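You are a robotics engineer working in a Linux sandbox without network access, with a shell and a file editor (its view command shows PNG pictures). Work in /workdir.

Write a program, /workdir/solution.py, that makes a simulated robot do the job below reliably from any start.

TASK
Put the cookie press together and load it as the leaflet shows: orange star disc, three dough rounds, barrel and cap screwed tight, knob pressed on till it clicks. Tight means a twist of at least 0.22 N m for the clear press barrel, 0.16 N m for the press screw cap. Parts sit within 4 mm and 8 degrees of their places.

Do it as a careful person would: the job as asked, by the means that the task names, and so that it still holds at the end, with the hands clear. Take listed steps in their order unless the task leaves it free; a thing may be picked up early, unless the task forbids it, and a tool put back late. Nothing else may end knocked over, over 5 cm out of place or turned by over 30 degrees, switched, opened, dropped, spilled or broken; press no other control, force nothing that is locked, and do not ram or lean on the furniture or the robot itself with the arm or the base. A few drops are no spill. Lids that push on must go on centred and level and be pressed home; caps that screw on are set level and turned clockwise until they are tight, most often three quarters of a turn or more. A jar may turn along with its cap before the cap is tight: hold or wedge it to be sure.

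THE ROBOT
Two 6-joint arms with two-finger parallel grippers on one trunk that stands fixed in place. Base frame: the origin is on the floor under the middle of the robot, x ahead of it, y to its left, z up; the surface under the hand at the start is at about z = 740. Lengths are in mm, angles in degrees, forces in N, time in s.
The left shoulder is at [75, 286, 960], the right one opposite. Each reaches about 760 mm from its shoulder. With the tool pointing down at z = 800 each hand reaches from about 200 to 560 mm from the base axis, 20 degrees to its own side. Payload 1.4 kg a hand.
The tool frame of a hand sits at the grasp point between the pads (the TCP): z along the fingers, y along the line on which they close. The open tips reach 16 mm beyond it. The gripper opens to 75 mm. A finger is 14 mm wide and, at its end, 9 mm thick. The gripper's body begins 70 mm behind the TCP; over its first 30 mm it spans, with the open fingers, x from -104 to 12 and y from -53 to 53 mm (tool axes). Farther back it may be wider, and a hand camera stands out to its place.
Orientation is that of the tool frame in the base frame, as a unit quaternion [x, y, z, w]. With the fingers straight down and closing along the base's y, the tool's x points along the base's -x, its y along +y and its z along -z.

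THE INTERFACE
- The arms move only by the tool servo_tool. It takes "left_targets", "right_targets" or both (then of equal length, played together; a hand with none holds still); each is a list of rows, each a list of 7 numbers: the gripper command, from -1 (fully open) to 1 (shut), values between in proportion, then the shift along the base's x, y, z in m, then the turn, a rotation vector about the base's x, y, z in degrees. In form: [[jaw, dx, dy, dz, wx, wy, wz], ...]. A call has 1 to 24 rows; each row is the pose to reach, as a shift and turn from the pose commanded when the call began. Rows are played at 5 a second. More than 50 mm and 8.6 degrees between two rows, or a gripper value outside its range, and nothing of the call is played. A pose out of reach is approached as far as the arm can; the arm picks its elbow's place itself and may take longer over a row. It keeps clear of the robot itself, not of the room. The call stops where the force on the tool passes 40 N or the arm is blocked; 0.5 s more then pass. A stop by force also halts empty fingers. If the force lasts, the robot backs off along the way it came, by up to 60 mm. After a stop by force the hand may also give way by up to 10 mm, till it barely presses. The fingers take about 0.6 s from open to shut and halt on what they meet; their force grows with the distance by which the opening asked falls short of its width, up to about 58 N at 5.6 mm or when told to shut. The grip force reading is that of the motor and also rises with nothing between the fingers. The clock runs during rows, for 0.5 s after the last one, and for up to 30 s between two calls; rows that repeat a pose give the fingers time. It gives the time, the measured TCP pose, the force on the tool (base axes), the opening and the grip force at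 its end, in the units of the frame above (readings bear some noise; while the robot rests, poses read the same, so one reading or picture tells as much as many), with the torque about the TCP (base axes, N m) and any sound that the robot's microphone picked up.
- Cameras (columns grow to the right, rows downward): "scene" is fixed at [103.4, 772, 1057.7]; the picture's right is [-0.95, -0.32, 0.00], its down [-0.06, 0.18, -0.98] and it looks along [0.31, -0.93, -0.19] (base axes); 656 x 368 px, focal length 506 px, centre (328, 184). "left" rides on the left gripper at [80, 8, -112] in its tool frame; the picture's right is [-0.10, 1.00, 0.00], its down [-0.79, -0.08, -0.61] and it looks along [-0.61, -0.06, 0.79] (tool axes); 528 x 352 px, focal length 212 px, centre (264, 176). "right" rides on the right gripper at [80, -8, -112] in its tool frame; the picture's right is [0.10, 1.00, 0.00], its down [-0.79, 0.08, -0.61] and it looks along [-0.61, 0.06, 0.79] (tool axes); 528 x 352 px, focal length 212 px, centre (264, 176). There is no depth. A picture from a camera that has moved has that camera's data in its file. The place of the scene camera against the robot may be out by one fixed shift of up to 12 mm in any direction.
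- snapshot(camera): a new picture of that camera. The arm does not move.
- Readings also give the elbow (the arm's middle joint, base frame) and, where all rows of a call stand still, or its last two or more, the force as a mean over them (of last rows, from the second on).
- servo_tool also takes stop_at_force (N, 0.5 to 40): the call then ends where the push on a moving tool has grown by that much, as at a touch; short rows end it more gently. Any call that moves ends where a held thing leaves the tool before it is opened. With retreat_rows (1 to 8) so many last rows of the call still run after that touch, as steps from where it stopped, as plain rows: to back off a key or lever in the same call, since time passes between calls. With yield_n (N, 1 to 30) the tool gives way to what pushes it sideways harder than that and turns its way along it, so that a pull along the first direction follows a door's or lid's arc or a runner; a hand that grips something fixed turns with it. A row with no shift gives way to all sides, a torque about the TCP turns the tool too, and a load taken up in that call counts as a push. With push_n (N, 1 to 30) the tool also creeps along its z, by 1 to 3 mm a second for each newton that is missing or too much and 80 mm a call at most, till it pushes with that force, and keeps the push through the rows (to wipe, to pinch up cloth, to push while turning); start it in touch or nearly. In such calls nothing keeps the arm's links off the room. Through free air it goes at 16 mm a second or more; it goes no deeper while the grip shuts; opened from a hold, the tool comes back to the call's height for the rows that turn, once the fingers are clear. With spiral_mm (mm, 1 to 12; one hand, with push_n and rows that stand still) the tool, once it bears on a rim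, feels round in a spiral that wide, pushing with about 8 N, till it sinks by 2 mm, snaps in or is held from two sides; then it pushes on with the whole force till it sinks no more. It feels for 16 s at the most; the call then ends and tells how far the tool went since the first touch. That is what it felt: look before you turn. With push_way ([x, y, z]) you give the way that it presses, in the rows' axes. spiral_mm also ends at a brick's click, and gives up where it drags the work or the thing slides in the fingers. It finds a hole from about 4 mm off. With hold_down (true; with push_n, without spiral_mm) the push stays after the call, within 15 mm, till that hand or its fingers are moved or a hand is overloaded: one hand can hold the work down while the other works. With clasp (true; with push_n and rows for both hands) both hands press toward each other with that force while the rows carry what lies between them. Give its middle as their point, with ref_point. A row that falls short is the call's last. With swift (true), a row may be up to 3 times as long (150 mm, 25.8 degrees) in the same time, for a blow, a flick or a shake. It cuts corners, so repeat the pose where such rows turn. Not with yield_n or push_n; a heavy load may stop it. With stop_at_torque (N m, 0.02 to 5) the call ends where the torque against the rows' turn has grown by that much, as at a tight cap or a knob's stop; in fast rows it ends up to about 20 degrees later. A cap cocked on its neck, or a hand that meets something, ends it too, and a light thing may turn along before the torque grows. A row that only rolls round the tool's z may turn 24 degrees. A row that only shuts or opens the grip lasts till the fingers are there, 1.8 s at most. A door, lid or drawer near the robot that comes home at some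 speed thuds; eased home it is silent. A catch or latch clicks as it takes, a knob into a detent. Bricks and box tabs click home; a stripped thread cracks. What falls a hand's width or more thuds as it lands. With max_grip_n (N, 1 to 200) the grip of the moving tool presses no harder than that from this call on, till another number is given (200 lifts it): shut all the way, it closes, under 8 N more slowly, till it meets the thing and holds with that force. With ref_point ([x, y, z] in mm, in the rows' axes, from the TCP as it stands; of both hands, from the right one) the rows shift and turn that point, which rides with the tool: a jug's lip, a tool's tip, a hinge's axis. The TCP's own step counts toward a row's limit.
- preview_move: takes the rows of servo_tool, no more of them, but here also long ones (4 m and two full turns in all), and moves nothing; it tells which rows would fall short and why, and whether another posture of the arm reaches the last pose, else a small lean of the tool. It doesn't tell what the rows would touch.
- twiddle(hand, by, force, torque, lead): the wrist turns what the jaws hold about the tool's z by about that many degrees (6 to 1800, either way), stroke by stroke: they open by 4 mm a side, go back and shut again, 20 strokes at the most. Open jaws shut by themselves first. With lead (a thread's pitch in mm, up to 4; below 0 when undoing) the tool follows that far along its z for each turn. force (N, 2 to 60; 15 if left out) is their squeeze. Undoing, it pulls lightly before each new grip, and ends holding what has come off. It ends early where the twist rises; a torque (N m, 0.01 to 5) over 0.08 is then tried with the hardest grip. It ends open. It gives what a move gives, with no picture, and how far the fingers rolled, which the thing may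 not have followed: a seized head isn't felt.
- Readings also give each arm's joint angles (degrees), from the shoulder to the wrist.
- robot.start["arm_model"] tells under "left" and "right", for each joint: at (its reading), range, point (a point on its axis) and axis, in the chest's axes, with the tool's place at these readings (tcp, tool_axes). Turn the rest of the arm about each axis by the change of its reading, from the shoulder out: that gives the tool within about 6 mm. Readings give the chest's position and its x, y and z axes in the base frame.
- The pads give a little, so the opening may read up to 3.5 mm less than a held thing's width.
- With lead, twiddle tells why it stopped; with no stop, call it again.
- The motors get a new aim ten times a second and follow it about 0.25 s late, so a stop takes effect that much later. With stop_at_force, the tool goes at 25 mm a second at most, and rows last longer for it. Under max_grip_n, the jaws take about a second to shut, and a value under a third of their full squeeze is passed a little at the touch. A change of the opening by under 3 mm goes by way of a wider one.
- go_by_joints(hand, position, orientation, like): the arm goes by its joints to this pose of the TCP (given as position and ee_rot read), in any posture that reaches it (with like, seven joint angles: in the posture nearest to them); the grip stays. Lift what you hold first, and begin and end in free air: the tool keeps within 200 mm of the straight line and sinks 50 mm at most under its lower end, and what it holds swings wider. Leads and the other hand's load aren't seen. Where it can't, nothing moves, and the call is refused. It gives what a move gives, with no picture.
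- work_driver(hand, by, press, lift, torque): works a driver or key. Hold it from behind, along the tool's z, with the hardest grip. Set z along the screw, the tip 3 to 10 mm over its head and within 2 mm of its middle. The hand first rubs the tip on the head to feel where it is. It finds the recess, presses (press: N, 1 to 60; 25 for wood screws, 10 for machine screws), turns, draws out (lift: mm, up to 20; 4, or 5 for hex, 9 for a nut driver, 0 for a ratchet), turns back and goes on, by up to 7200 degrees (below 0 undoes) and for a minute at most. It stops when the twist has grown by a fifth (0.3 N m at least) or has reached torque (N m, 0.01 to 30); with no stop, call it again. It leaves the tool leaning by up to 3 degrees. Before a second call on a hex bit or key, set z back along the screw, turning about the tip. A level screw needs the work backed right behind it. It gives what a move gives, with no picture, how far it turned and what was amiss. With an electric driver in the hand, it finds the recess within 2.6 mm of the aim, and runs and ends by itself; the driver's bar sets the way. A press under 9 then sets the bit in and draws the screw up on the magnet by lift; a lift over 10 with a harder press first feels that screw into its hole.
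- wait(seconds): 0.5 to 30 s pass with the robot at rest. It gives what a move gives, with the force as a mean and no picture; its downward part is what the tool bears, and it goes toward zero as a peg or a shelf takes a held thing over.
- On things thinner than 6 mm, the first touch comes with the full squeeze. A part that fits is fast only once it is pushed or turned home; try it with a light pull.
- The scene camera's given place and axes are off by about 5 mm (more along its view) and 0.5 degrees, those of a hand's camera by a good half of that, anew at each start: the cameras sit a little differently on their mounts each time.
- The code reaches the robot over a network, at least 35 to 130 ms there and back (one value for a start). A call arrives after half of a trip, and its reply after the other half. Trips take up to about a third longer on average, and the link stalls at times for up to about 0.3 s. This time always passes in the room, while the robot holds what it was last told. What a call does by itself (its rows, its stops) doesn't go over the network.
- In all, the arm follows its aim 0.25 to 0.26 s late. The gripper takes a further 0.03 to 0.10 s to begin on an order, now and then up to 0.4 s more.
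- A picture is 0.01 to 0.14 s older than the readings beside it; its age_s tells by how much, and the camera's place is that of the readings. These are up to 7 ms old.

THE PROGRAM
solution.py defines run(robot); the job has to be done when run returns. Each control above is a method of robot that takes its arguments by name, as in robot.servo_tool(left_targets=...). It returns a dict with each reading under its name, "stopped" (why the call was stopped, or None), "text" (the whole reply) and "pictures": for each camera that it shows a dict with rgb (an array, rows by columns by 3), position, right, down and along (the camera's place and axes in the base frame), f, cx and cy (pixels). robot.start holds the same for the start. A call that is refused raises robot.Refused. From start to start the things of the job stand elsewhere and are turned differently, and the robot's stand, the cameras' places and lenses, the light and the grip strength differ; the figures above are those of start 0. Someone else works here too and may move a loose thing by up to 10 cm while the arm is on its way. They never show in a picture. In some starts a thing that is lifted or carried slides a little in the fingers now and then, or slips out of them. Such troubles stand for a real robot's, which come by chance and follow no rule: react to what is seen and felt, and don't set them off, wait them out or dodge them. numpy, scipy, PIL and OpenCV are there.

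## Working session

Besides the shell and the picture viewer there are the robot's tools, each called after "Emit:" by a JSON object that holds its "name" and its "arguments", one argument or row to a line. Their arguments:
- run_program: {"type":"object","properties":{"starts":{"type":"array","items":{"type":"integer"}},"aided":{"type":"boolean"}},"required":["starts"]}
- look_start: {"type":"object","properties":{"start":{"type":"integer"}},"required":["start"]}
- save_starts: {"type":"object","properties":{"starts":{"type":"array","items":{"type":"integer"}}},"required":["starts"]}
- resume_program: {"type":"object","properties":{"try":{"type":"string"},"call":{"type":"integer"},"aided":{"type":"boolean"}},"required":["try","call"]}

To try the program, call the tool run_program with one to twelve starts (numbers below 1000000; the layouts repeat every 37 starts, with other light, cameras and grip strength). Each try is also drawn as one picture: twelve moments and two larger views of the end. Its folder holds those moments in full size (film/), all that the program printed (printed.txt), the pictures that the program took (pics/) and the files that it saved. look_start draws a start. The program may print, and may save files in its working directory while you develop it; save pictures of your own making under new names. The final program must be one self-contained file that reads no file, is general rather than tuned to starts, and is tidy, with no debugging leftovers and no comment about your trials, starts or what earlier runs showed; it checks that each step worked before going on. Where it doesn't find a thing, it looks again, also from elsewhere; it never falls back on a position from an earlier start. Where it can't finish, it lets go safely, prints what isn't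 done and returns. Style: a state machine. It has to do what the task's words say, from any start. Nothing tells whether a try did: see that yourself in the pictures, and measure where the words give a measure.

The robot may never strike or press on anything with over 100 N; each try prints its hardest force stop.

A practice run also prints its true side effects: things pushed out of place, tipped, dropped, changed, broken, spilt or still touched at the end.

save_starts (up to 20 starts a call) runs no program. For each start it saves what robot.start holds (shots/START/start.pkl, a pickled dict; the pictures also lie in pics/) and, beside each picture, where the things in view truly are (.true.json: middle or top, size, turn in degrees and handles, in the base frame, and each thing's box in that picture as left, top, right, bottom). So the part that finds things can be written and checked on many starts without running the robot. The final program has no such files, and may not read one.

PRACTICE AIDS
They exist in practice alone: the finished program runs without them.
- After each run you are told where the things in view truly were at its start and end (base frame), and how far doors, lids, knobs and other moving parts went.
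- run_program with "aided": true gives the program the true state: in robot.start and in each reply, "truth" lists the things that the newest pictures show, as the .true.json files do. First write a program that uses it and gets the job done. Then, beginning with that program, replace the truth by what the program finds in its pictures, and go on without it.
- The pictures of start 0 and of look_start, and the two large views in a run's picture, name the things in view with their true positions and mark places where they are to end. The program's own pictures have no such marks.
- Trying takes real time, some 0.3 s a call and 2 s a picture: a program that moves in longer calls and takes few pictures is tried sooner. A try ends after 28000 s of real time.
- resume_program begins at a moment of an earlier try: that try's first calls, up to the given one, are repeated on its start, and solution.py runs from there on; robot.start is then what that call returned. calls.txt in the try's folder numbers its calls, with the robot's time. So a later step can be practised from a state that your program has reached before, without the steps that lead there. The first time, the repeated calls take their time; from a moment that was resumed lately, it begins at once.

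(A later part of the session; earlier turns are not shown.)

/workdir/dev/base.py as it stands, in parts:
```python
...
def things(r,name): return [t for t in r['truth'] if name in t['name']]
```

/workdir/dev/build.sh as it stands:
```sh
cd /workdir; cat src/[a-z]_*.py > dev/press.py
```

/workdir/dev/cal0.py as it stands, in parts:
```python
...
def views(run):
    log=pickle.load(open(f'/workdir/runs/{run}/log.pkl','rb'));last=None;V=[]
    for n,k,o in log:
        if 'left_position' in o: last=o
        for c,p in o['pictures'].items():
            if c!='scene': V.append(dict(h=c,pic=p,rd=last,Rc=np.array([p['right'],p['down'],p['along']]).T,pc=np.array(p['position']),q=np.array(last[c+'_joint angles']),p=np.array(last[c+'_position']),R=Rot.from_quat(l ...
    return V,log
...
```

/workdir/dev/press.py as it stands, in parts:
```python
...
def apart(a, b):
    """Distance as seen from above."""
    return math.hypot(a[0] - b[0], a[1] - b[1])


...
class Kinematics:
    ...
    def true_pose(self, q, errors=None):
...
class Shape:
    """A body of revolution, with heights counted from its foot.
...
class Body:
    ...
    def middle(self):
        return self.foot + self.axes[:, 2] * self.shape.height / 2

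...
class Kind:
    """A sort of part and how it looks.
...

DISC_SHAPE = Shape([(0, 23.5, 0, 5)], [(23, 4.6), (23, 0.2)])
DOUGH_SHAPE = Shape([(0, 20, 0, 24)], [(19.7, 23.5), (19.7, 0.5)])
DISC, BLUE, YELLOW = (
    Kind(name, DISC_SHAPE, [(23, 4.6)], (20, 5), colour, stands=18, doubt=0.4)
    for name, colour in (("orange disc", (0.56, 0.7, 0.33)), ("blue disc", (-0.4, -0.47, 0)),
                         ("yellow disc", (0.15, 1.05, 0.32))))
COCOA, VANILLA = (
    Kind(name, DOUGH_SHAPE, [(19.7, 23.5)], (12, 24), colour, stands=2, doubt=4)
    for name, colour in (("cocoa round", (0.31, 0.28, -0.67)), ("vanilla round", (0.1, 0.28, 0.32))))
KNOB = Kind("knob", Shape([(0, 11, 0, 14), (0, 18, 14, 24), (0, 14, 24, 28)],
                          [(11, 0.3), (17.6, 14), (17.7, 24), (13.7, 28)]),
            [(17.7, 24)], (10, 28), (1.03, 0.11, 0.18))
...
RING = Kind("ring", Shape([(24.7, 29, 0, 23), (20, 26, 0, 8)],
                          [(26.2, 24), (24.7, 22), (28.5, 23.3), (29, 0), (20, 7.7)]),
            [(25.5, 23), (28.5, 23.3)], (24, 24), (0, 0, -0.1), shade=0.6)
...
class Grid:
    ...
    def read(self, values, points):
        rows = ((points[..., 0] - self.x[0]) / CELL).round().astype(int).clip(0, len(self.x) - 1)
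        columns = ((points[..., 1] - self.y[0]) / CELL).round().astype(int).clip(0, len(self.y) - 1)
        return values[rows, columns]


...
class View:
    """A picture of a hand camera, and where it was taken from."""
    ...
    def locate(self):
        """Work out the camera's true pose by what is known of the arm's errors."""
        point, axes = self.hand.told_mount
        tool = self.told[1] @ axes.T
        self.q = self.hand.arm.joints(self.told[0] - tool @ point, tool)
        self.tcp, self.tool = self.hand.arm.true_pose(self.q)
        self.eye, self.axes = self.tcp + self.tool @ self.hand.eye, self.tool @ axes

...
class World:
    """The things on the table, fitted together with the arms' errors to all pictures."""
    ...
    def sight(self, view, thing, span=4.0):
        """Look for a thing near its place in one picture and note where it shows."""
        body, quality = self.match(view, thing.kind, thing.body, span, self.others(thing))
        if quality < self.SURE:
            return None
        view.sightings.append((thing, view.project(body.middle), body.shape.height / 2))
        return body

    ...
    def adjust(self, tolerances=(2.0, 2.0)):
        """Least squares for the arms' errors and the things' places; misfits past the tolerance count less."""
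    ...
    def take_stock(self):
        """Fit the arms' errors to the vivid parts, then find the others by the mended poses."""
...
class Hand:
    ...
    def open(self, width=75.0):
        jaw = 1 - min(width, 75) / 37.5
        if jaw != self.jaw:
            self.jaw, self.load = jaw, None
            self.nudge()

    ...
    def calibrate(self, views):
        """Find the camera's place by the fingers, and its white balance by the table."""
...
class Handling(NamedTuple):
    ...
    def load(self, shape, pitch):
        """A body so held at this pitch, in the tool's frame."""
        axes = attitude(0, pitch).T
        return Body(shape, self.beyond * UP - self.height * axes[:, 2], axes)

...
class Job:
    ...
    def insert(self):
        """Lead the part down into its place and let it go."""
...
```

```bash
cd /workdir; python3 - <<'E'
p='/workdir/src/b_shapes.py';s=open(p).read()
s=s.replace("[(23, 4.6), (23, 0.2)]","[(23.5, 4.4), (23.5, 0.4)]").replace("[(23, 4.6)], (20, 5)","[(23.5, 4.4)], (20, 5)")
old=s[s.index("DOUGH_SHAPE ="):s.index("DISC, BLUE")];s=s.replace(old,"")
old=s[s.index("COCOA, VANILLA = ("):s.index("KNOB = Kind")]
s=s.replace(old,'''COCOA, VANILLA = (
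    Kind(name, Shape([(0, r + 0.3, 0, 24)], [(r, 23.5), (r, 0.5)]), [(r, 23.5)], (12, 24), colour,
         stands=2, doubt=4)
    for name, r, colour in (("cocoa round", 19.2, (0.31, 0.28, -0.67)), ("vanilla round", 19.55, (0.1, 0.28, 0.32))))
''')
open(p,'w').write(s)
E
sh dev/build.sh; cat > dev/replay.py <<'E'
import sys,pickle,glob,json,re; sys.path.insert(0,'/workdir/dev')
from press import *
from truecam import N
np.set_printoptions(precision=1,suppress=True,linewidth=200)
def picture(run,n,h):
    d=json.load(open(f'/workdir/runs/{run}/pics/{n:03d}_{h}.json'));d['rgb']=cv2.imread(f'/workdir/runs/{run}/pics/{n:03d}_{h}.png')[...,::-1].copy();return d
def survey(run):
    R,C=pickle.load(open(f'/workdir/runs/{run}/recs.pkl','rb'));J=pickle.load(open(sorted(glob.glob(f'/workdir/runs/{run}/job_*.pkl'))[0],'rb'))
    W=World([h.arm for h in J.hands])
    for h in J.hands:
        h.arm.errors=h.arm.USUAL.copy();h.eye=h.told_mount[0];h.load=None;J.link.now[h.name+'_gripper_width']=75.
        V=[View(h,picture(run,n,h.name)) for n,st,name,k,o in C if st=='survey' and name=='snapshot' and k['camera']==h.name];h.calibrate(V);W.views+=V
    W.take_stock();return J,W,R,C
if __name__=='__main__':
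  for run in sys.argv[1:]:
    J,W,R,C=survey(run);T={r['n']:r for r in pickle.load(open(f'/workdir/tmp/true_{run}.pkl','rb'))};cam={n:k.get('camera') for n,_,_,k,_ in C}
    E0=[h.arm.errors.copy() for h in J.hands];o=[]
    for r in R:
        if r['tag']=='measure' and r['state'] in('fetch','line_up'):
            v=r['view'];v.hand=h=J.hands[cam[r['n']]=='right'];v.locate();z0=h.arm.true_pose(v.q,E0[h.side<0]);z0=(z0[0]+z0[1]@h.eye)[2]
            for t in W.things:
                if t.kind is not RING: W.sight(v,t)
            W.views.append(v);W.adjust();tz=T[r['n']]['view'].eye[2]
            s=f"{r['state'][0]}{h.name[0]}{len(v.sightings)} {z0-tz:.1f}>{v.eye[2]-tz:.1f}"
            if r['state']=='fetch':
                t=min(W.things,key=lambda t:apart(t.body.foot,r['body'].foot));u=min((u for u in r['truth'] if u['name'] in N),key=lambda u:apart(u['centre'],t.body.foot))
                if t.doubt>1: s+=f"[dough {t.body.middle[2]-u['centre'][2]:.1f}]"
                last=t
            elif last in W.things: W.things.remove(last)
            o.append(s)
    print(run,' | '.join(o))
E
python3 - <<'E'
import json;print(json.load(open('/workdir/runs/021_start0/pics/003_left.json')) if 0 else sorted(__import__('os').listdir('/workdir/runs/021_start0/pics'))[6:10])
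E
(python3 dev/replay.py 021_start0 & python3 dev/replay.py 021_start1; wait)
```

```text
['003_left.json', '003_left.png', '006_left.json', '006_left.png']Traceback (most recent call last):
  File "/workdir/dev/replay.py", line 16, in <module>
    J,W,R,C=survey(run);T={r['n']:r for r in pickle.load(open(f'/workdir/tmp/true_{run}.pkl','rb'))};cam={n:k.get('camera') for n,_,_,k,_ in C}
            ~~~~~~^^^^^
  File "/workdir/dev/replay.py", line 12, in survey
    V=[View(h,picture(run,n,h.name)) for n,st,name,k,o in C if st=='survey' and name=='snapshot' and k['camera']==h.name];h.calibrate(V);W.views+=V
              ~~~~~~~^^^^^^^^^^^^^^
  File "/workdir/dev/replay.py", line 6, in picture
    d=json.load(open(f'/workdir/runs/{run}/pics/{n:03d}_{h}.json'));d['rgb']=cv2.imread(f'/workdir/runs/{run}/pics/{n:03d}_{h}.png')[...,::-1].copy();return d
                ~~~~^^^^^^^^^^^^^^^^^^^^^^^^^^^^^^^^^^^^^^^^^^^^^^
FileNotFoundError: [Errno 2] No such file or directory: '/workdir/runs/021_start1/pics/005_left.json'
Traceback (most recent call last):
  File "/workdir/dev/replay.py", line 16, in <module>
    J,W,R,C=survey(run);T={r['n']:r for r in pickle.load(open(f'/workdir/tmp/true_{run}.pkl','rb'))};cam={n:k.get('camera') for n,_,_,k,_ in C}
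            ~~~~~~^^^^^
  File "/workdir/dev/replay.py", line 12, in survey
    V=[View(h,picture(run,n,h.name)) for n,st,name,k,o in C if st=='survey' and name=='snapshot' and k['camera']==h.name];h.calibrate(V);W.views+=V
              ~~~~~~~^^^^^^^^^^^^^^
  File "/workdir/dev/replay.py", line 6, in picture
    d=json.load(open(f'/workdir/runs/{run}/pics/{n:03d}_{h}.json'));d['rgb']=cv2.imread(f'/workdir/runs/{run}/pics/{n:03d}_{h}.png')[...,::-1].copy();return d
                ~~~~^^^^^^^^^^^^^^^^^^^^^^^^^^^^^^^^^^^^^^^^^^^^^^
FileNotFoundError: [Errno 2] No such file or directory: '/workdir/runs/021_start0/pics/005_left.json'
```

```bash
cd /workdir; ls; wc -l src/*.py dev/*.py; cat dev/build.sh; cat solution.py; cat src/a_geometry.py src/b_shapes.py
```

```text
dev
pics
runs
shots
solution.py
src
start0
tmp
   141 src/a_geometry.py
   152 src/b_shapes.py
   242 src/c_vision.py
   156 src/d_world.py
   151 src/e_hands.py
   237 src/f_plan.py
   311 src/g_job.py
    78 dev/ba0.py
    53 dev/base.py
    70 dev/cal0.py
    26 dev/col0.py
    17 dev/depth.py
    27 dev/fing0.py
    49 dev/fing1.py
    38 dev/fit0.py
    30 dev/fit1.py
    21 dev/fit2.py
    86 dev/harness.py
   100 dev/kin.py
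    26 dev/kin0.py
    15 dev/mont.py
  1390 dev/press.py
    57 dev/prof.py
    31 dev/replay.py
    30 dev/rz.py
    23 dev/show.py
    49 dev/tplan.py
    53 dev/truecam.py
    18 dev/truths.py
    33 dev/tsurvey.py
    30 dev/xarm.py
  3740 total
cd /workdir; cat src/[a-z]_*.py > dev/press.py
import sys; sys.path.insert(0,'/workdir/dev')
from harness import go
def run(robot): go(robot,cheat=True)
"""Put the cookie press together and load it, with two arms and their hand cameras.

Lengths are in mm and angles in degrees. A pose is a point and a matrix whose columns are the
tool's axes. The arms' readings are somewhat off, so the program fits their errors to the parts
it sees, and lines each carried part up with the press in one and the same picture.
"""
import itertools
import math
from typing import NamedTuple

import cv2
import numpy as np
from scipy.spatial.transform import Rotation

TABLE = 740.0
AHEAD, LEFT, UP = np.eye(3)
DOWN = np.diag([-1.0, 1.0, -1.0])


class Trouble(Exception):
    """A step did not work out."""


# ---------------------------------------------------------------- geometry

def turn(vector):
    """The rotation matrix of a rotation vector."""
    x, y, z = (math.radians(v) for v in vector)
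    angle = math.sqrt(x * x + y * y + z * z) + 1e-12
    cross = np.array([[0, -z, y], [z, 0, -x], [-y, x, 0]]) / angle
    return np.eye(3) + math.sin(angle) * cross + (1 - math.cos(angle)) * cross @ cross


def turn_of(matrix):
    return Rotation.from_matrix(matrix).as_rotvec(degrees=True)


def attitude(yaw, pitch=0.0):
    """Tool axes with the fingers pitched from straight down toward the direction yaw."""
    return turn([0, 0, yaw]) @ turn([0, -pitch, 0]) @ DOWN


def bearing(vector):
    return math.degrees(math.atan2(vector[1], vector[0]))


def apart(a, b):
    """Distance as seen from above."""
    return math.hypot(a[0] - b[0], a[1] - b[1])


def about(axis, angle):
    """A rotation about x, y or z."""
    c, s = math.cos(math.radians(angle)), math.sin(math.radians(angle))
    rows = ([[1, 0, 0], [0, c, -s], [0, s, c]], [[c, 0, s], [0, 1, 0], [-s, 0, c]],
            [[c, -s, 0], [s, c, 0], [0, 0, 1]])
    return np.array(rows[axis])


class Kinematics:
    """One arm's links, and the errors that lie between its readings and its true pose.

    The errors are a shift and a lean of its base, six joint offsets and the sag of three joints.
    """

    LOW = np.array([-148.0, -88, 2, -88, 2, -118])
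    HIGH = np.array([173.0, 118, 160, 88, 178, 118])
    UPPER, FORE, FORE_UP, WRIST, HAND, HAND_OUT = 264.0, 245.0, 60.0, 74.05, 166.3, 44.05
    USUAL = np.array([0.0] * 12 + [0.04, 0.05, 0.45])
    SPREAD = np.array([6, 6, 4, 0.6, 0.6, 0.1] + [0.8, 1, 1, 1.5, 1.5, 1.5] + [0.04, 0.12, 0.25])

    def __init__(self, side):
        self.side = side
        self.base = np.array([60.0, 300.0 * side, 960.0])
        self.errors = self.USUAL.copy()

    def chain(self, q):
        """Tool point, tool axes and the places of the joints for these joint angles."""
        s = self.side
        plane = about(2, -s * q[0])
        shoulder = self.base + plane[:, 0] * 20
        elbow = shoulder + plane @ about(1, q[1])[:, 2] * self.UPPER
        fore = plane @ about(1, q[1] + q[2] - 90)
        wrist = elbow + fore @ [self.FORE, 0, self.FORE_UP]
        link = fore @ about(1, q[3])
        knuckle = wrist + link[:, 0] * self.WRIST
        axes = (link @ about(2, s * (q[4] - 90)) @ about(0, -s * q[5]))[:, ::-1] * [-1, 1, 1]
        tcp = knuckle + axes @ [self.HAND_OUT, 0, self.HAND]
        return tcp, axes, (shoulder, elbow, wrist, knuckle)

    def joints(self, tcp, axes):
        """The inverse of chain; None out of reach."""
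        s = self.side
        knuckle = tcp - axes @ [self.HAND_OUT, 0, self.HAND] - self.base
        heading = bearing(knuckle)
        local = about(2, -heading) @ axes
        swing = math.degrees(math.asin(max(-1, min(1, local[1, 2]))))
        pitch = math.atan2(-local[2, 2], local[0, 2])
        out = math.hypot(knuckle[0], knuckle[1]) - 20 - self.WRIST * math.cos(pitch)
        up = knuckle[2] + self.WRIST * math.sin(pitch)
        span, fore = math.hypot(out, up), math.hypot(self.FORE, self.FORE_UP)
        if not 60 < span < self.UPPER + fore:
            return None
        lift = math.acos((self.UPPER**2 + span**2 - fore**2) / (2 * self.UPPER * span))
        upper = math.atan2(out, up) - lift
        lower = math.atan2(self.FORE_UP, self.FORE) - math.atan2(
            up - self.UPPER * math.cos(upper), out - self.UPPER * math.sin(upper))
        rest = (about(1, math.degrees(pitch)) @ about(2, swing)).T @ local[:, 1]
        return np.array([-s * heading, math.degrees(upper), math.degrees(lower - upper) + 90,
                         math.degrees(pitch - lower), 90 + s * swing, -s * bearing(rest[1:])])

    def true_pose(self, q, errors=None):
        errors = self.errors if errors is None else errors
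        _, axes, (shoulder, elbow, wrist, knuckle) = self.chain(q)
        weights = [(14.0, (shoulder + elbow) / 2), (10.0, (elbow + wrist) / 2),
                   (6.0, knuckle), (9.0, knuckle + axes[:, 2] * 75)]
        outward = (shoulder - self.base) / 20
        bent = q + errors[6:12]
        for k, joint in enumerate((shoulder, elbow, wrist)):
            moment = sum(weight * (at - joint) for weight, at in weights[k:]) @ outward / 1000
            bent[k + 1] += errors[12 + k] * moment
        tcp, axes, _ = self.chain(bent)
        lean = turn(errors[3:6])
        return self.base + errors[:3] + lean @ (tcp - self.base), lean @ axes

    def solve(self, tcp, axes, rounds=3):
        """The joint readings at which the tool truly has this pose; None out of reach."""
        aim, aim_axes = tcp, axes
        for _ in range(rounds):
            q = self.joints(aim, aim_axes)
            if q is None:
                return None
            got, got_axes = self.true_pose(q)
            aim, aim_axes = aim + tcp - got, axes @ got_axes.T @ aim_axes
        return self.joints(aim, aim_axes)

    def slack(self, q):
        """How far the joints are from their limits."""
        return -90.0 if q is None else float(min((q - self.LOW).min(), (self.HIGH - q).min()))


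# ---------------------------------------------------------------- the parts

class Shape:
    """A body of revolution, with heights counted from its foot.

    solids are tubes (inner radius, outer radius, from, to), rims the circles (radius, height)
    that show as edges, and walls the see-through tubes.
    """

    def __init__(self, solids, rims, walls=()):
        self.solids, self.rims, self.walls = list(solids), list(rims), list(walls)
        self.radius = max(tube[1] for tube in self.solids)
        self.height = max(tube[3] for tube in self.solids)

    def stacked(self, other, height):
        def raised(tubes):
            return [(a, b, low + height, high + height) for a, b, low, high in tubes]
        return Shape(self.solids + raised(other.solids),
                     self.rims + [(r, z + height) for r, z in other.rims],
                     self.walls + raised(other.walls))


class Body:
    """A shape at a place."""

    def __init__(self, shape, foot, axes=np.eye(3)):
        self.shape, self.foot, self.axes = shape, np.array(foot, float), axes

    @property
    def middle(self):
        return self.foot + self.axes[:, 2] * self.shape.height / 2

    @property
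    def tilt(self):
        return math.degrees(math.acos(min(1, self.axes[2, 2])))

    def moved(self, twist):
        """Shifted by the twist's first half and turned about the middle by its second."""
        rotation = turn(twist[3:])
        foot = self.middle + twist[:3] + rotation @ (self.foot - self.middle)
        return Body(self.shape, foot, rotation @ self.axes)

    def placed(self, origin, axes):
        """This body, given in a frame at that pose, in the frame around it."""
        return Body(self.shape, origin + axes @ self.foot, axes @ self.axes)

    def within(self, origin, axes):
        return Body(self.shape, (self.foot - origin) @ axes, axes.T @ self.axes)

    def circle(self, radius, height, count):
        angles = np.arange(count) * 2 * np.pi / count
        outward = np.column_stack([np.cos(angles), np.sin(angles), 0 * angles])
        return self.foot + (radius * outward + height * UP) @ self.axes.T

    def columns(self):
        """Upright cylinders (x, y, radius, top) that enclose the body."""
        lean = math.sin(math.radians(self.tilt))
        points = [(self.foot + height * self.axes[:, 2], radius)
                  for _, radius, low, high in self.shape.solids for height in (low, high)[lean < 0.1:]]
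        return [(x, y, radius, z + radius * lean) for (x, y, z), radius in points]

    def hides(self, points, eye):
        start = (points - self.foot) @ self.axes
        ray = (eye - self.foot) @ self.axes - start + 1e-6
        nearest = -(start * ray)[:, :2].sum(1) / (ray[:, :2] ** 2).sum(1)
        hidden = np.zeros(len(points), bool)
        for inner, outer, low, high in self.shape.solids:
            ends = np.sort((np.array([[low + 1], [high - 1]]) - start[:, 2]) / ray[:, 2], 0).clip(0, 1)
            along = np.vstack([ends, nearest.clip(*ends)])
            off = np.linalg.norm(start[:, :2] + along[..., None] * ray[:, :2], axis=2)
            hidden |= (ends[1] > ends[0]) & (off[2] < outer - 1) & (off[:2].max(0) > inner + 1)
        return hidden

    def contour(self, eye):
        """Points on the edges that show from the eye, and the edges' directions there."""
        axis, points, tangents = self.axes[:, 2], [], []
        for radius, height in self.shape.rims:
            circle = self.circle(radius, height, int(16 + 1.4 * radius))
            points.append(circle)
            tangents.append(np.cross(axis, circle - self.foot) / radius)
        x, y, _ = (eye - self.foot) @ self.axes
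        for _, radius, low, high in self.shape.solids + self.shape.walls:
            if high - low > 8 and math.hypot(x, y) > 2 * radius:
                heights = np.arange(low + 2.5, high - 2, 3.5)[:, None]
                for side in (-1, 1):
                    angle = math.atan2(y, x) + side * math.acos(radius / math.hypot(x, y))
                    offset = self.axes @ [radius * math.cos(angle), radius * math.sin(angle), 0]
                    points.append(self.foot + offset + heights * axis)
                    tangents.append(0 * heights + axis)
        points, tangents = np.vstack(points), np.vstack(tangents)
        shows = ~self.hides(points, eye)
        return points[shows], tangents[shows]


def _kind(name, d): return next((k for k in VIVID + PLAIN if k.name == name), None) or (lambda k: (k.__dict__.update(d), k)[1])(Kind.__new__(Kind))  # DEV
class Kind:
    """A sort of part and how it looks.

    marks are the level circles by which it is first spotted. Its colour, taken on the circle
    patch, is log(red / green), log(green / blue) and log brightness, all against the table's.
    It stands this high above the table, give or take the doubt.
    """

    def __init__(self, name, shape, marks, patch, colour, shade=0.3, stands=0.0, doubt=0.2):
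        self.name, self.shape, self.marks, self.patch = name, shape, marks, patch
        self.colour = np.float32(colour)
        self.spread = np.float32([*(0.06 + 0.25 * np.abs(colour[:2])), shade])
        self.level, self.doubt = TABLE + stands, doubt

    def __reduce__(self): return (_kind, (self.name, self.__dict__))  # DEV

    def likeness(self, colours):
        off = (colours - self.colour) ** 2 @ self.spread**-2
        return 1 / (1 + (off / 6) ** 2)

    def topped(self, part, height):
        """The kind that this one becomes with a part put in at that height."""
        shape = self.shape.stacked(part.shape, height)
        if part not in (BARREL, CAP):
            return Kind("press", shape, self.marks, self.patch, self.colour, self.spread[2])
        marks = [(radius, z + height) for radius, z in part.marks[:1]] + RING.marks[1:]
        return Kind("press", shape, marks, (part.patch[0], part.patch[1] + height), part.colour, 0.5)


DISC_SHAPE = Shape([(0, 23.5, 0, 5)], [(23.5, 4.4), (23.5, 0.4)])
DISC, BLUE, YELLOW = (
    Kind(name, DISC_SHAPE, [(23.5, 4.4)], (20, 5), colour, stands=18, doubt=0.4)
    for name, colour in (("orange disc", (0.56, 0.7, 0.33)), ("blue disc", (-0.4, -0.47, 0)),
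                         ("yellow disc", (0.15, 1.05, 0.32))))
COCOA, VANILLA = (
    Kind(name, Shape([(0, r + 0.3, 0, 24)], [(r, 23.5), (r, 0.5)]), [(r, 23.5)], (12, 24), colour,
         stands=2, doubt=4)
    for name, r, colour in (("cocoa round", 19.2, (0.31, 0.28, -0.67)), ("vanilla round", 19.55, (0.1, 0.28, 0.32))))
KNOB = Kind("knob", Shape([(0, 11, 0, 14), (0, 18, 14, 24), (0, 14, 24, 28)],
                          [(11, 0.3), (17.6, 14), (17.7, 24), (13.7, 28)]),
            [(17.7, 24)], (10, 28), (1.03, 0.11, 0.18))
CAP = Kind("cap", Shape([(6, 29, 0, 16)], [(28.5, 15.7), (29, 0.3), (8, 17), (6, 14.5)]),
           [(28.5, 15.7), (7, 16)], (18, 17), (0.02, 0.04, 0), shade=0.5)
RING = Kind("ring", Shape([(24.7, 29, 0, 23), (20, 26, 0, 8)],
                          [(26.2, 24), (24.7, 22), (28.5, 23.3), (29, 0), (20, 7.7)]),
            [(25.5, 23), (28.5, 23.3)], (24, 24), (0, 0, -0.1), shade=0.6)
PLUNGER = Kind("plunger", Shape([(0, 20.5, 0, 10), (0, 5.5, 10, 78), (0, 4, 78, 90)],
                                [(20.4, 9.6), (20.4, 0.3), (5.5, 10), (5.5, 77.7), (3.7, 89.5)]),
               [(20.4, 9.6)], (14, 10), (0.02, 0.04, 0.28), shade=0.15)
BARREL = Kind("barrel", Shape([(21.3, 24, 0, 13), (21.3, 24, 75, 95)],
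                              [(21.6, 94.7), (23.7, 94.7), (23.8, 75), (21.3, 75), (21.2, 13),
                               (24, 13), (24, 1)], [(21.3, 24, 13, 75)]),
              [(22.5, 94.7), (21.2, 13)], (22.6, 95), (0.01, 0.03, 0.2))
VIVID = (DISC, BLUE, YELLOW, KNOB)
PLAIN = (COCOA, COCOA, VANILLA, CAP, RING, PLUNGER, BARREL)
```

```bash
cd /workdir; cat src/c_vision.py
```

```text
# ---------------------------------------------------------------- pictures

CELL = 2.5

# Tool x, distance outward from the pad, and tool z, along a finger's edges as its camera sees them.
FINGER_EDGES = ([(7.16, 1.94, 14), (8.27, 6.19, -15.04), (9.83, 19.56, -51.12), (13.19, 18.1, -58)],
                [(-7.93, 0, 13), (-36.9, 0, -30)])
FINGER_CORNERS = np.array([(7, 0, 16), (7, 3, 16), (-8, 0, 16), (-8, 3, 16), (10, 21, -51),
                           (-62, 0, -58), (13, 0, -58), (13, 21, -58)], float)
PALM_CORNERS = np.array(list(itertools.product((-60, 14), (-56, 56), (-58, -104))), float)


def on_finger(points, side, width):
    return (np.array(points, float) + [0, width / 2, 0]) * [1, side, 1]


def edge_field(image, scale=1):
    """Edge strength from 0 to 1, as a vector at twice the angle of the edge's normal."""
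    image = cv2.resize(image.astype(np.float32), None, fx=scale, fy=scale, interpolation=cv2.INTER_CUBIC)
    image = cv2.GaussianBlur(image, (0, 0), 0.55 * scale)
    gx, gy = (cv2.Sobel(image, -1, k, 1 - k, scale=scale / 8) for k in (1, 0))
    xx, yy, xy = (cv2.transform(a, np.full((1, 3), 1 / 3)) for a in (gx * gx, gy * gy, gx * gy))
    size = np.sqrt(xx + yy) + 1e-3
    norm = size * (cv2.dilate(size, np.ones((2 * scale + 1,) * 2)) + 4)
    return np.dstack([(xx - yy) / norm, 2 * xy / norm])


def sample(image, pixels):
    pixels = np.asarray(pixels, np.float32) - 0.5
    return cv2.remap(image, pixels, None, cv2.INTER_LINEAR)


def disk(radius):
    reach = int(radius / CELL)
    x, y = np.mgrid[-reach:reach + 1, -reach:reach + 1]
    return (np.hypot(x, y) <= radius / CELL).astype(np.uint8)


def annulus(radius):
    """Weights on a circle in the grid, and twice the angle round it."""
    reach = int(radius / CELL) + 2
    y, x = np.mgrid[-reach:reach + 1, -reach:reach + 1]
    weights = np.exp(-((np.hypot(x, y) - radius / CELL) / 0.7) ** 2)
    return np.float32(weights / weights.sum()), np.float32(2 * np.arctan2(y, x))


class Grid:
    """Cells on the table, all over the work area or only round a point; rows run along x."""

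    def __init__(self, around=(0, 0), reach=1000):
        self.x = np.arange(max(150, around[0] - reach), min(860, around[0] + reach), CELL, np.float32)
        self.y = np.arange(max(-400, around[1] - reach), min(440, around[1] + reach), CELL, np.float32)

    def distance_from(self, point):
        return np.sqrt((self.x[:, None] - float(point[0])) ** 2 + (self.y - float(point[1])) ** 2)

    def peak(self, values):
        """The cell with the highest value, and its place on the table."""
        row, column = np.unravel_index(values.argmax(), values.shape)
        return (row, column), np.array([self.x[row], self.y[column], TABLE], float)

    def read(self, values, points):
        rows = ((points[..., 0] - self.x[0]) / CELL).round().astype(int).clip(0, len(self.x) - 1)
        columns = ((points[..., 1] - self.y[0]) / CELL).round().astype(int).clip(0, len(self.y) - 1)
        return values[rows, columns]


def shifts(*pairs):
    """Twists that shift along each direction by its span."""
    return np.array([[*(span * np.asarray(way)), 0, 0, 0] for way, span in pairs])


def leans(*pairs):
    return np.roll(shifts(*pairs), 3, axis=1)


def camera_pose(picture):
    return np.array(picture["position"]), np.column_stack([picture[k] for k in ("right", "down", "along")])


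class View:
    """A picture of a hand camera, and where it was taken from."""

    def __init__(self, hand, picture):
        self.hand, self.rgb, self.width = hand, picture["rgb"], hand.width
        self.focal, self.centre = picture["f"], np.array([picture["cx"], picture["cy"]])
        self.told, self.load, self.white, self.sightings = camera_pose(picture), hand.load, None, []
        self.locate()
        self.slopes = np.column_stack([self.shift_by(error) for error in np.eye(len(hand.arm.errors))])
        self.free = np.ones(self.rgb.shape[:2], np.uint8)
        for corners in [PALM_CORNERS] + [on_finger(FINGER_CORNERS, s, self.width) for s in (-1, 1)]:
            pixels = self.project(self.tcp + corners @ self.tool.T)
            cv2.fillConvexPoly(self.free, cv2.convexHull(pixels.astype(np.int32)), 0)
        self.free = cv2.erode(self.free, np.ones((9, 9)))

    def locate(self):
        """Work out the camera's true pose by what is known of the arm's errors."""
        point, axes = self.hand.told_mount
        tool = self.told[1] @ axes.T
        self.q = self.hand.arm.joints(self.told[0] - tool @ point, tool)
        self.tcp, self.tool = self.hand.arm.true_pose(self.q)
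        self.eye, self.axes = self.tcp + self.tool @ self.hand.eye, self.tool @ axes

    def shift_by(self, error):
        """How the camera shifts and turns with an error of the arm."""
        tcp, tool = self.hand.arm.true_pose(self.q, self.hand.arm.errors + 0.1 * error)
        return 10 * np.append(tcp + tool @ self.hand.eye - self.eye, turn_of(tool @ self.tool.T))

    def project(self, points):
        x, y, z = self.axes.T @ (points - self.eye).reshape(-1, 3).T
        scale = self.focal / np.maximum(z, 1)
        pixels = np.column_stack([self.centre[0] + scale * x, self.centre[1] + scale * y])
        return pixels.reshape(*points.shape[:-1], 2)

    def shows(self, points, past_fingers=False):
        """Which points lie in the picture and are not behind the gripper or its load."""
        pixels = self.project(points)
        free = np.ones_like(self.free) if past_fingers else self.free
        shown = sample(free, pixels[None])[0] > 0
        if self.load is not None and not past_fingers:
            shown &= ~self.load.placed(self.tcp, self.tool).hides(points, self.eye)
        return shown

    def table_colour(self):
        """The median colour of the middle of the table; None if little of it shows."""
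        points = np.array(list(itertools.product(range(350, 610, 8), range(-240, 240, 8), [TABLE])))
        points = points[self.shows(points)]
        if len(points) > 100:
            return np.median(sample(self.rgb, self.project(points)[None])[0], axis=0)
        return None

    def balance(self):
        """Take the table's colour for white, at this picture's brightness."""
        colour, white = self.table_colour(), self.hand.white
        self.white = white if colour is None else white * np.clip(colour[1] / white[1], 0.8, 1.25)

    def tint(self, colours):
        logs = np.log((colours + np.float32(8)) / np.float32(self.white + 8))
        red, green, blue = np.moveaxis(logs, -1, 0)
        return np.stack([red - green, green - blue, np.maximum(np.maximum(red, green), blue)], -1)

    def likeness(self, kind, body, past_fingers=False):
        """How well the colour on this body agrees with that of its kind, from 0 to 1."""
        points = body.circle(*kind.patch, 24)
        points = points[self.shows(points, past_fingers) & ~body.hides(points, self.eye)]
        if len(points) < 6:
            return 0.0
        colours = sample(self.rgb, self.project(points)[None])[0]
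        return float(kind.likeness(self.tint(np.median(colours, axis=0))))

    def overhead(self, grid, height):
        """The level at this height as if seen from above, and what shows of it."""
        corner = np.array([grid.x[0], grid.y[0], height]) - self.eye
        lens = np.array([[self.focal, 0, self.centre[0] - 0.5], [0, self.focal, self.centre[1] - 0.5], UP])
        warp = lens @ self.axes.T @ np.column_stack([CELL * LEFT, CELL * AHEAD, corner])
        image, shown = (cv2.warpPerspective(source, warp, (len(grid.y), len(grid.x)),
                                            flags=cv2.WARP_INVERSE_MAP | cv2.INTER_LINEAR)
                        for source in (self.rgb, self.free))
        rows, columns = np.ogrid[:len(grid.x), :len(grid.y)]
        shown[warp[2, 0] * columns + warp[2, 1] * rows < -warp[2, 2]] = 0
        return image, cv2.erode(shown, np.ones((3, 3))).astype(np.float32)

    def nearness(self, grid):
        """A weight that falls off for cells far from the camera."""
        return np.minimum(1, 300**2 / (grid.distance_from(self.eye) ** 2 + float(self.eye[2] - TABLE) ** 2))

    def evidence(self, kind, grid):
        """A map of how much each place looks like a part of this kind, and a map of its weight."""
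        score, weight = 1.0, 1.0
        for radius, height in kind.marks:
            image, shown = self.overhead(grid, kind.level + height)
            field = edge_field(image) * shown[..., None]
            ring, angle = annulus(radius)
            share = cv2.filter2D(shown, -1, ring)
            found = (cv2.filter2D(field[..., 0], -1, ring * np.cos(angle))
                     + cv2.filter2D(field[..., 1], -1, ring * np.sin(angle)))
            score = score * cv2.dilate(found.clip(0) / np.maximum(share, 0.7), np.ones((2, 2)))
            weight = (share > 0.7) * np.float32(weight)
        image, _ = self.overhead(grid, kind.level + kind.patch[1])
        colour = cv2.filter2D(kind.likeness(self.tint(image)), -1, annulus(kind.patch[0])[0])
        return score ** (1 / len(kind.marks)) * colour * weight, weight * self.nearness(grid)

    def align(self, points, tangents, motions, masked=True):
        """How much of each motion, from -1 to 1, lays these edge points best on the picture's edges.

        Also gives the mean edge strength found.
        """
        pixels = self.project(points)
        way = self.project(points + 0.1 * tangents) - pixels
        angle = 2 * np.arctan2(way[:, 1], way[:, 0])
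        normals = -np.column_stack([np.cos(angle), np.sin(angle)]) / len(points)
        reach = np.array([np.abs(self.project(points + m) - pixels).max() for m in motions])
        low = np.maximum(pixels.min(0) - reach.sum() - 6, 0).astype(int)
        high = (pixels.max(0) + reach.sum() + 6).astype(int)
        crop = np.s_[low[1]:high[1], low[0]:high[0]]
        field = edge_field(self.rgb[crop], 2)
        if masked:
            field *= self.free[crop].repeat(2, 0).repeat(2, 1)[..., None]

        def scores(amounts):
            moved = np.float32(points) + np.tensordot(np.float32(amounts), np.float32(motions), 1)
            return np.tensordot(sample(field, (self.project(moved) - low) * 2), normals, 2)

        counts = np.ceil(reach / max(0.9, (np.prod(2 * reach + 1) / 10000) ** (1 / len(reach))))
        grid = np.array(list(itertools.product(*(np.linspace(-1, 1, 2 * int(n) + 1) for n in counts))))
        best = grid[np.argmax(scores(grid) - 0.02 * (grid**2).sum(1))]
        around = np.array(list(itertools.product((0, -1, 1), repeat=len(motions)))) / counts
        for step in np.repeat([0.6, 0.3, 0.15, 0.07], 3):
            found = scores(best + step * around)
            best = best + step * around[found.argmax()]
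        return best, float(found.max())

    def fit(self, body, twists, others=(), held=False):
        """Move a body, by up to these twists, till it matches the picture.

        Gives the moved body and its mean edge strength, which is 0 if too little of it shows.
        """
        for scale in (1, 0.2):
            points, tangents = body.contour(self.eye)
            shown = self.shows(points, held)
            for other in others:
                shown &= ~other.hides(points, self.eye)
            if shown.mean() < (0.3 if self.load else 0.6) or shown.sum() < 30:
                return body, 0.0
            points, tangents = points[shown], tangents[shown]
            motions = [t[:3] + np.cross(np.radians(t[3:]), points - body.middle) for t in twists * scale]
            amounts, score = self.align(points, tangents, np.array(motions), not held)
            body = body.moved(amounts @ twists * scale)
        return body, score

    def finger_offset(self):
        """How far the fingers appear from where they are expected, in tool axes."""
        points, tangents = [], []
        for side, edge in itertools.product((-1, 1), FINGER_EDGES):
            corners = on_finger(edge, side, self.width) @ self.tool.T + self.tcp
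            for a, b in zip(corners, corners[1:]):
                points += list(np.linspace(a, b, int(np.linalg.norm(b - a) / 2.5) + 2)[1:-1])
                tangents += [(b - a) / np.linalg.norm(b - a)] * (len(points) - len(tangents))
        motions = 8 * self.tool.T[:, None] * np.ones((len(points), 1))
        return 8 * self.align(np.array(points), np.array(tangents), motions, masked=False)[0]
```

```bash
cd /workdir; cat src/d_world.py
```

```text
# ---------------------------------------------------------------- what stands where

class Thing:
    """A part for as long as it stands at one place."""

    def __init__(self, kind, body):
        self.kind, self.body = kind, body
        self.level, self.doubt = kind.level, kind.doubt


def level_shifts(span):
    return shifts((AHEAD, span), (LEFT, span))


class World:
    """The things on the table, fitted together with the arms' errors to all pictures."""

    SURE = 0.25

    def __init__(self, arms):
        self.arms, self.things, self.views = arms, [], []

    def others(self, thing):
        return [other.body for other in self.things if other is not thing]

    def match(self, view, kind, body, span, others=()):
        """The body fitted to a picture, and how surely it is a part of that kind."""
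        body, strength = view.fit(body, level_shifts(span), others)
        return body, strength and strength * (1 if kind.name == 'press' else view.likeness(kind, body))

    def sight(self, view, thing, span=4.0):
        """Look for a thing near its place in one picture and note where it shows."""
        body, quality = self.match(view, thing.kind, thing.body, span, self.others(thing))
        if quality < self.SURE:
            return None
        view.sightings.append((thing, view.project(body.middle), body.shape.height / 2))
        return body

    def measure(self, view, thing, span=7.0):
        """Put a thing's place right by a picture from close by; False if it isn't about there."""
        others = self.others(thing)
        body, quality = self.match(view, thing.kind, thing.body, span, others)
        if quality < 0.6 * self.SURE:
            return False
        if thing.doubt > 1:
            ray = (body.middle - view.eye) / np.linalg.norm(body.middle - view.eye)
            twists = np.vstack([level_shifts(2), shifts((ray, 7)), leans((AHEAD, 18), (LEFT, 18))])
            body, _ = view.fit(Body(body.shape, body.foot), twists, others)
        thing.body = body
        return True

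    def trace(self, thing, views, reach=1000):
        """Find again a thing that was moved; False if these pictures don't show it."""
        quality, bodies = self.search(thing.kind, views, Grid(thing.body.foot, reach), 3, thing)
        if quality < self.SURE or not bodies:
            return False
        thing.body = Body(thing.kind.shape, np.median([body.foot for body in bodies.values()], axis=0))
        return True

    def search(self, kind, views, grid, slack, itself=None):
        """The likeliest place of a part: how sure it is, and its body in each view that shows it."""
        maps = [view.evidence(kind, grid) for view in views]
        total = sum(cv2.dilate(score, disk(slack)) * weight for score, weight in maps)
        total /= sum(weight for _, weight in maps) + 0.3
        for other in self.others(itself):
            total[grid.distance_from(other.foot) < other.shape.radius + kind.shape.radius - 6] = 0
        best = 0.0, {}
        for _ in range(4):
            cell, place = grid.peak(total)
            if total[cell] <= 0.05 + best[0] / 2:
                break
            away = grid.distance_from(place)
            bodies, merit, count = {}, 0.0, 0.3
            for view, (score, weight) in zip(views, maps):
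                if weight[cell] > 0:
                    foot = grid.peak((score + 1) * (away <= slack + CELL))[1] + (kind.level - TABLE) * UP
                    body, quality = self.match(view, kind, Body(kind.shape, foot), 4, self.others(itself))
                    merit, count = merit + quality * weight[cell], count + (quality > 0) * weight[cell]
                    if quality > self.SURE:
                        bodies[view] = body
            best = max(best, (merit / count, bodies), key=lambda found: found[0])
            total[away < 25 + slack] = 0
        return best

    def find(self, kind, views, grid=Grid(), slack=3.0):
        """Search for a part and enter it among the things; None if it doesn't show."""
        quality, bodies = self.search(kind, views, grid, slack)
        if quality < 0.8 * self.SURE or not bodies:
            return None
        thing = Thing(kind, Body(kind.shape, np.median([b.foot for b in bodies.values()], axis=0)))
        self.things.append(thing)
        for view, body in bodies.items():
            view.sightings.append((thing, view.project(body.middle), body.shape.height / 2))
        return thing

    def adjust(self, tolerances=(2.0, 2.0)):
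        """Least squares for the arms' errors and the things' places; misfits past the tolerance count less."""
        views = [view for view in self.views if view.sightings]
        things = list(dict.fromkeys(s[0] for view in views for s in view.sightings))
        size = len(Kinematics.USUAL)
        first = {owner: size * k for k, owner in enumerate(self.arms)}
        first.update({thing: size * len(self.arms) + 3 * k for k, thing in enumerate(things)})
        for tolerance in tolerances:
            weights = np.concatenate([arm.SPREAD for arm in self.arms]
                                     + [[100, 100, thing.doubt] for thing in things]) ** -2.0
            wanted = np.concatenate([arm.USUAL - arm.errors for arm in self.arms]
                                    + [(thing.level - thing.body.foot[2]) * UP for thing in things])
            normal, pull = np.diag(weights), weights * wanted
            for view in views:
                slopes, misses, spread = self.linearise(view, first, len(pull), tolerance)
                weighted = np.linalg.solve(spread, slopes)
                normal += slopes.T @ weighted
                pull += misses @ weighted
            step = np.linalg.solve(normal, pull)
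            for arm in self.arms:
                arm.errors = arm.errors + step[first[arm]:][:size]
            for thing in things:
                thing.body = thing.body.moved(np.append(step[first[thing]:][:3], np.zeros(3)))
            for view in self.views:
                view.locate()

    @staticmethod
    def linearise(view, first, size, tolerance):
        """A picture's misfits, their slopes against the unknowns, and their covariance."""
        slopes = np.zeros((2 * len(view.sightings), size))
        by_pose, misses, noise = [], [], []
        for k, (thing, pixel, height) in enumerate(view.sightings):
            point = thing.body.foot + height * UP
            x, y, z = (point - view.eye) @ view.axes
            by_point = view.focal / z * np.array([[1, 0, -x / z], [0, 1, -y / z]]) @ view.axes.T
            slopes[2 * k:2 * k + 2, first[thing]:first[thing] + 3] = by_point
            by_pose.append(np.hstack([-by_point, np.radians(np.cross(by_point, point - view.eye))]))
            miss = pixel - view.project(point)
            blur = math.hypot(0.3, (0.2 + 0.2 * thing.doubt) * view.focal / z)
            misses += list(miss)
            noise += [blur**2 * (1 + miss @ miss / tolerance**2) ** 2] * 2
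        by_pose, start = np.vstack(by_pose), first[view.hand.arm]
        slopes[:, start:start + view.slopes.shape[1]] = by_pose @ view.slopes
        wobble = by_pose * np.repeat([0.4, 0.1], 3)
        return slopes, np.array(misses), np.diag(noise) + wobble @ wobble.T

    def take_stock(self):
        """Fit the arms' errors to the vivid parts, then find the others by the mended poses."""
        for kind in VIVID:
            self.find(kind, self.views, slack=30)
        self.adjust((100, 30, 10, 5, 3))
        for kind in PLAIN:
            self.find(kind, self.views, slack=5)
            self.adjust((5,))
        for view in self.views:
            view.sightings = []
            for thing in self.things:
                self.sight(view, thing)
        self.adjust()
```

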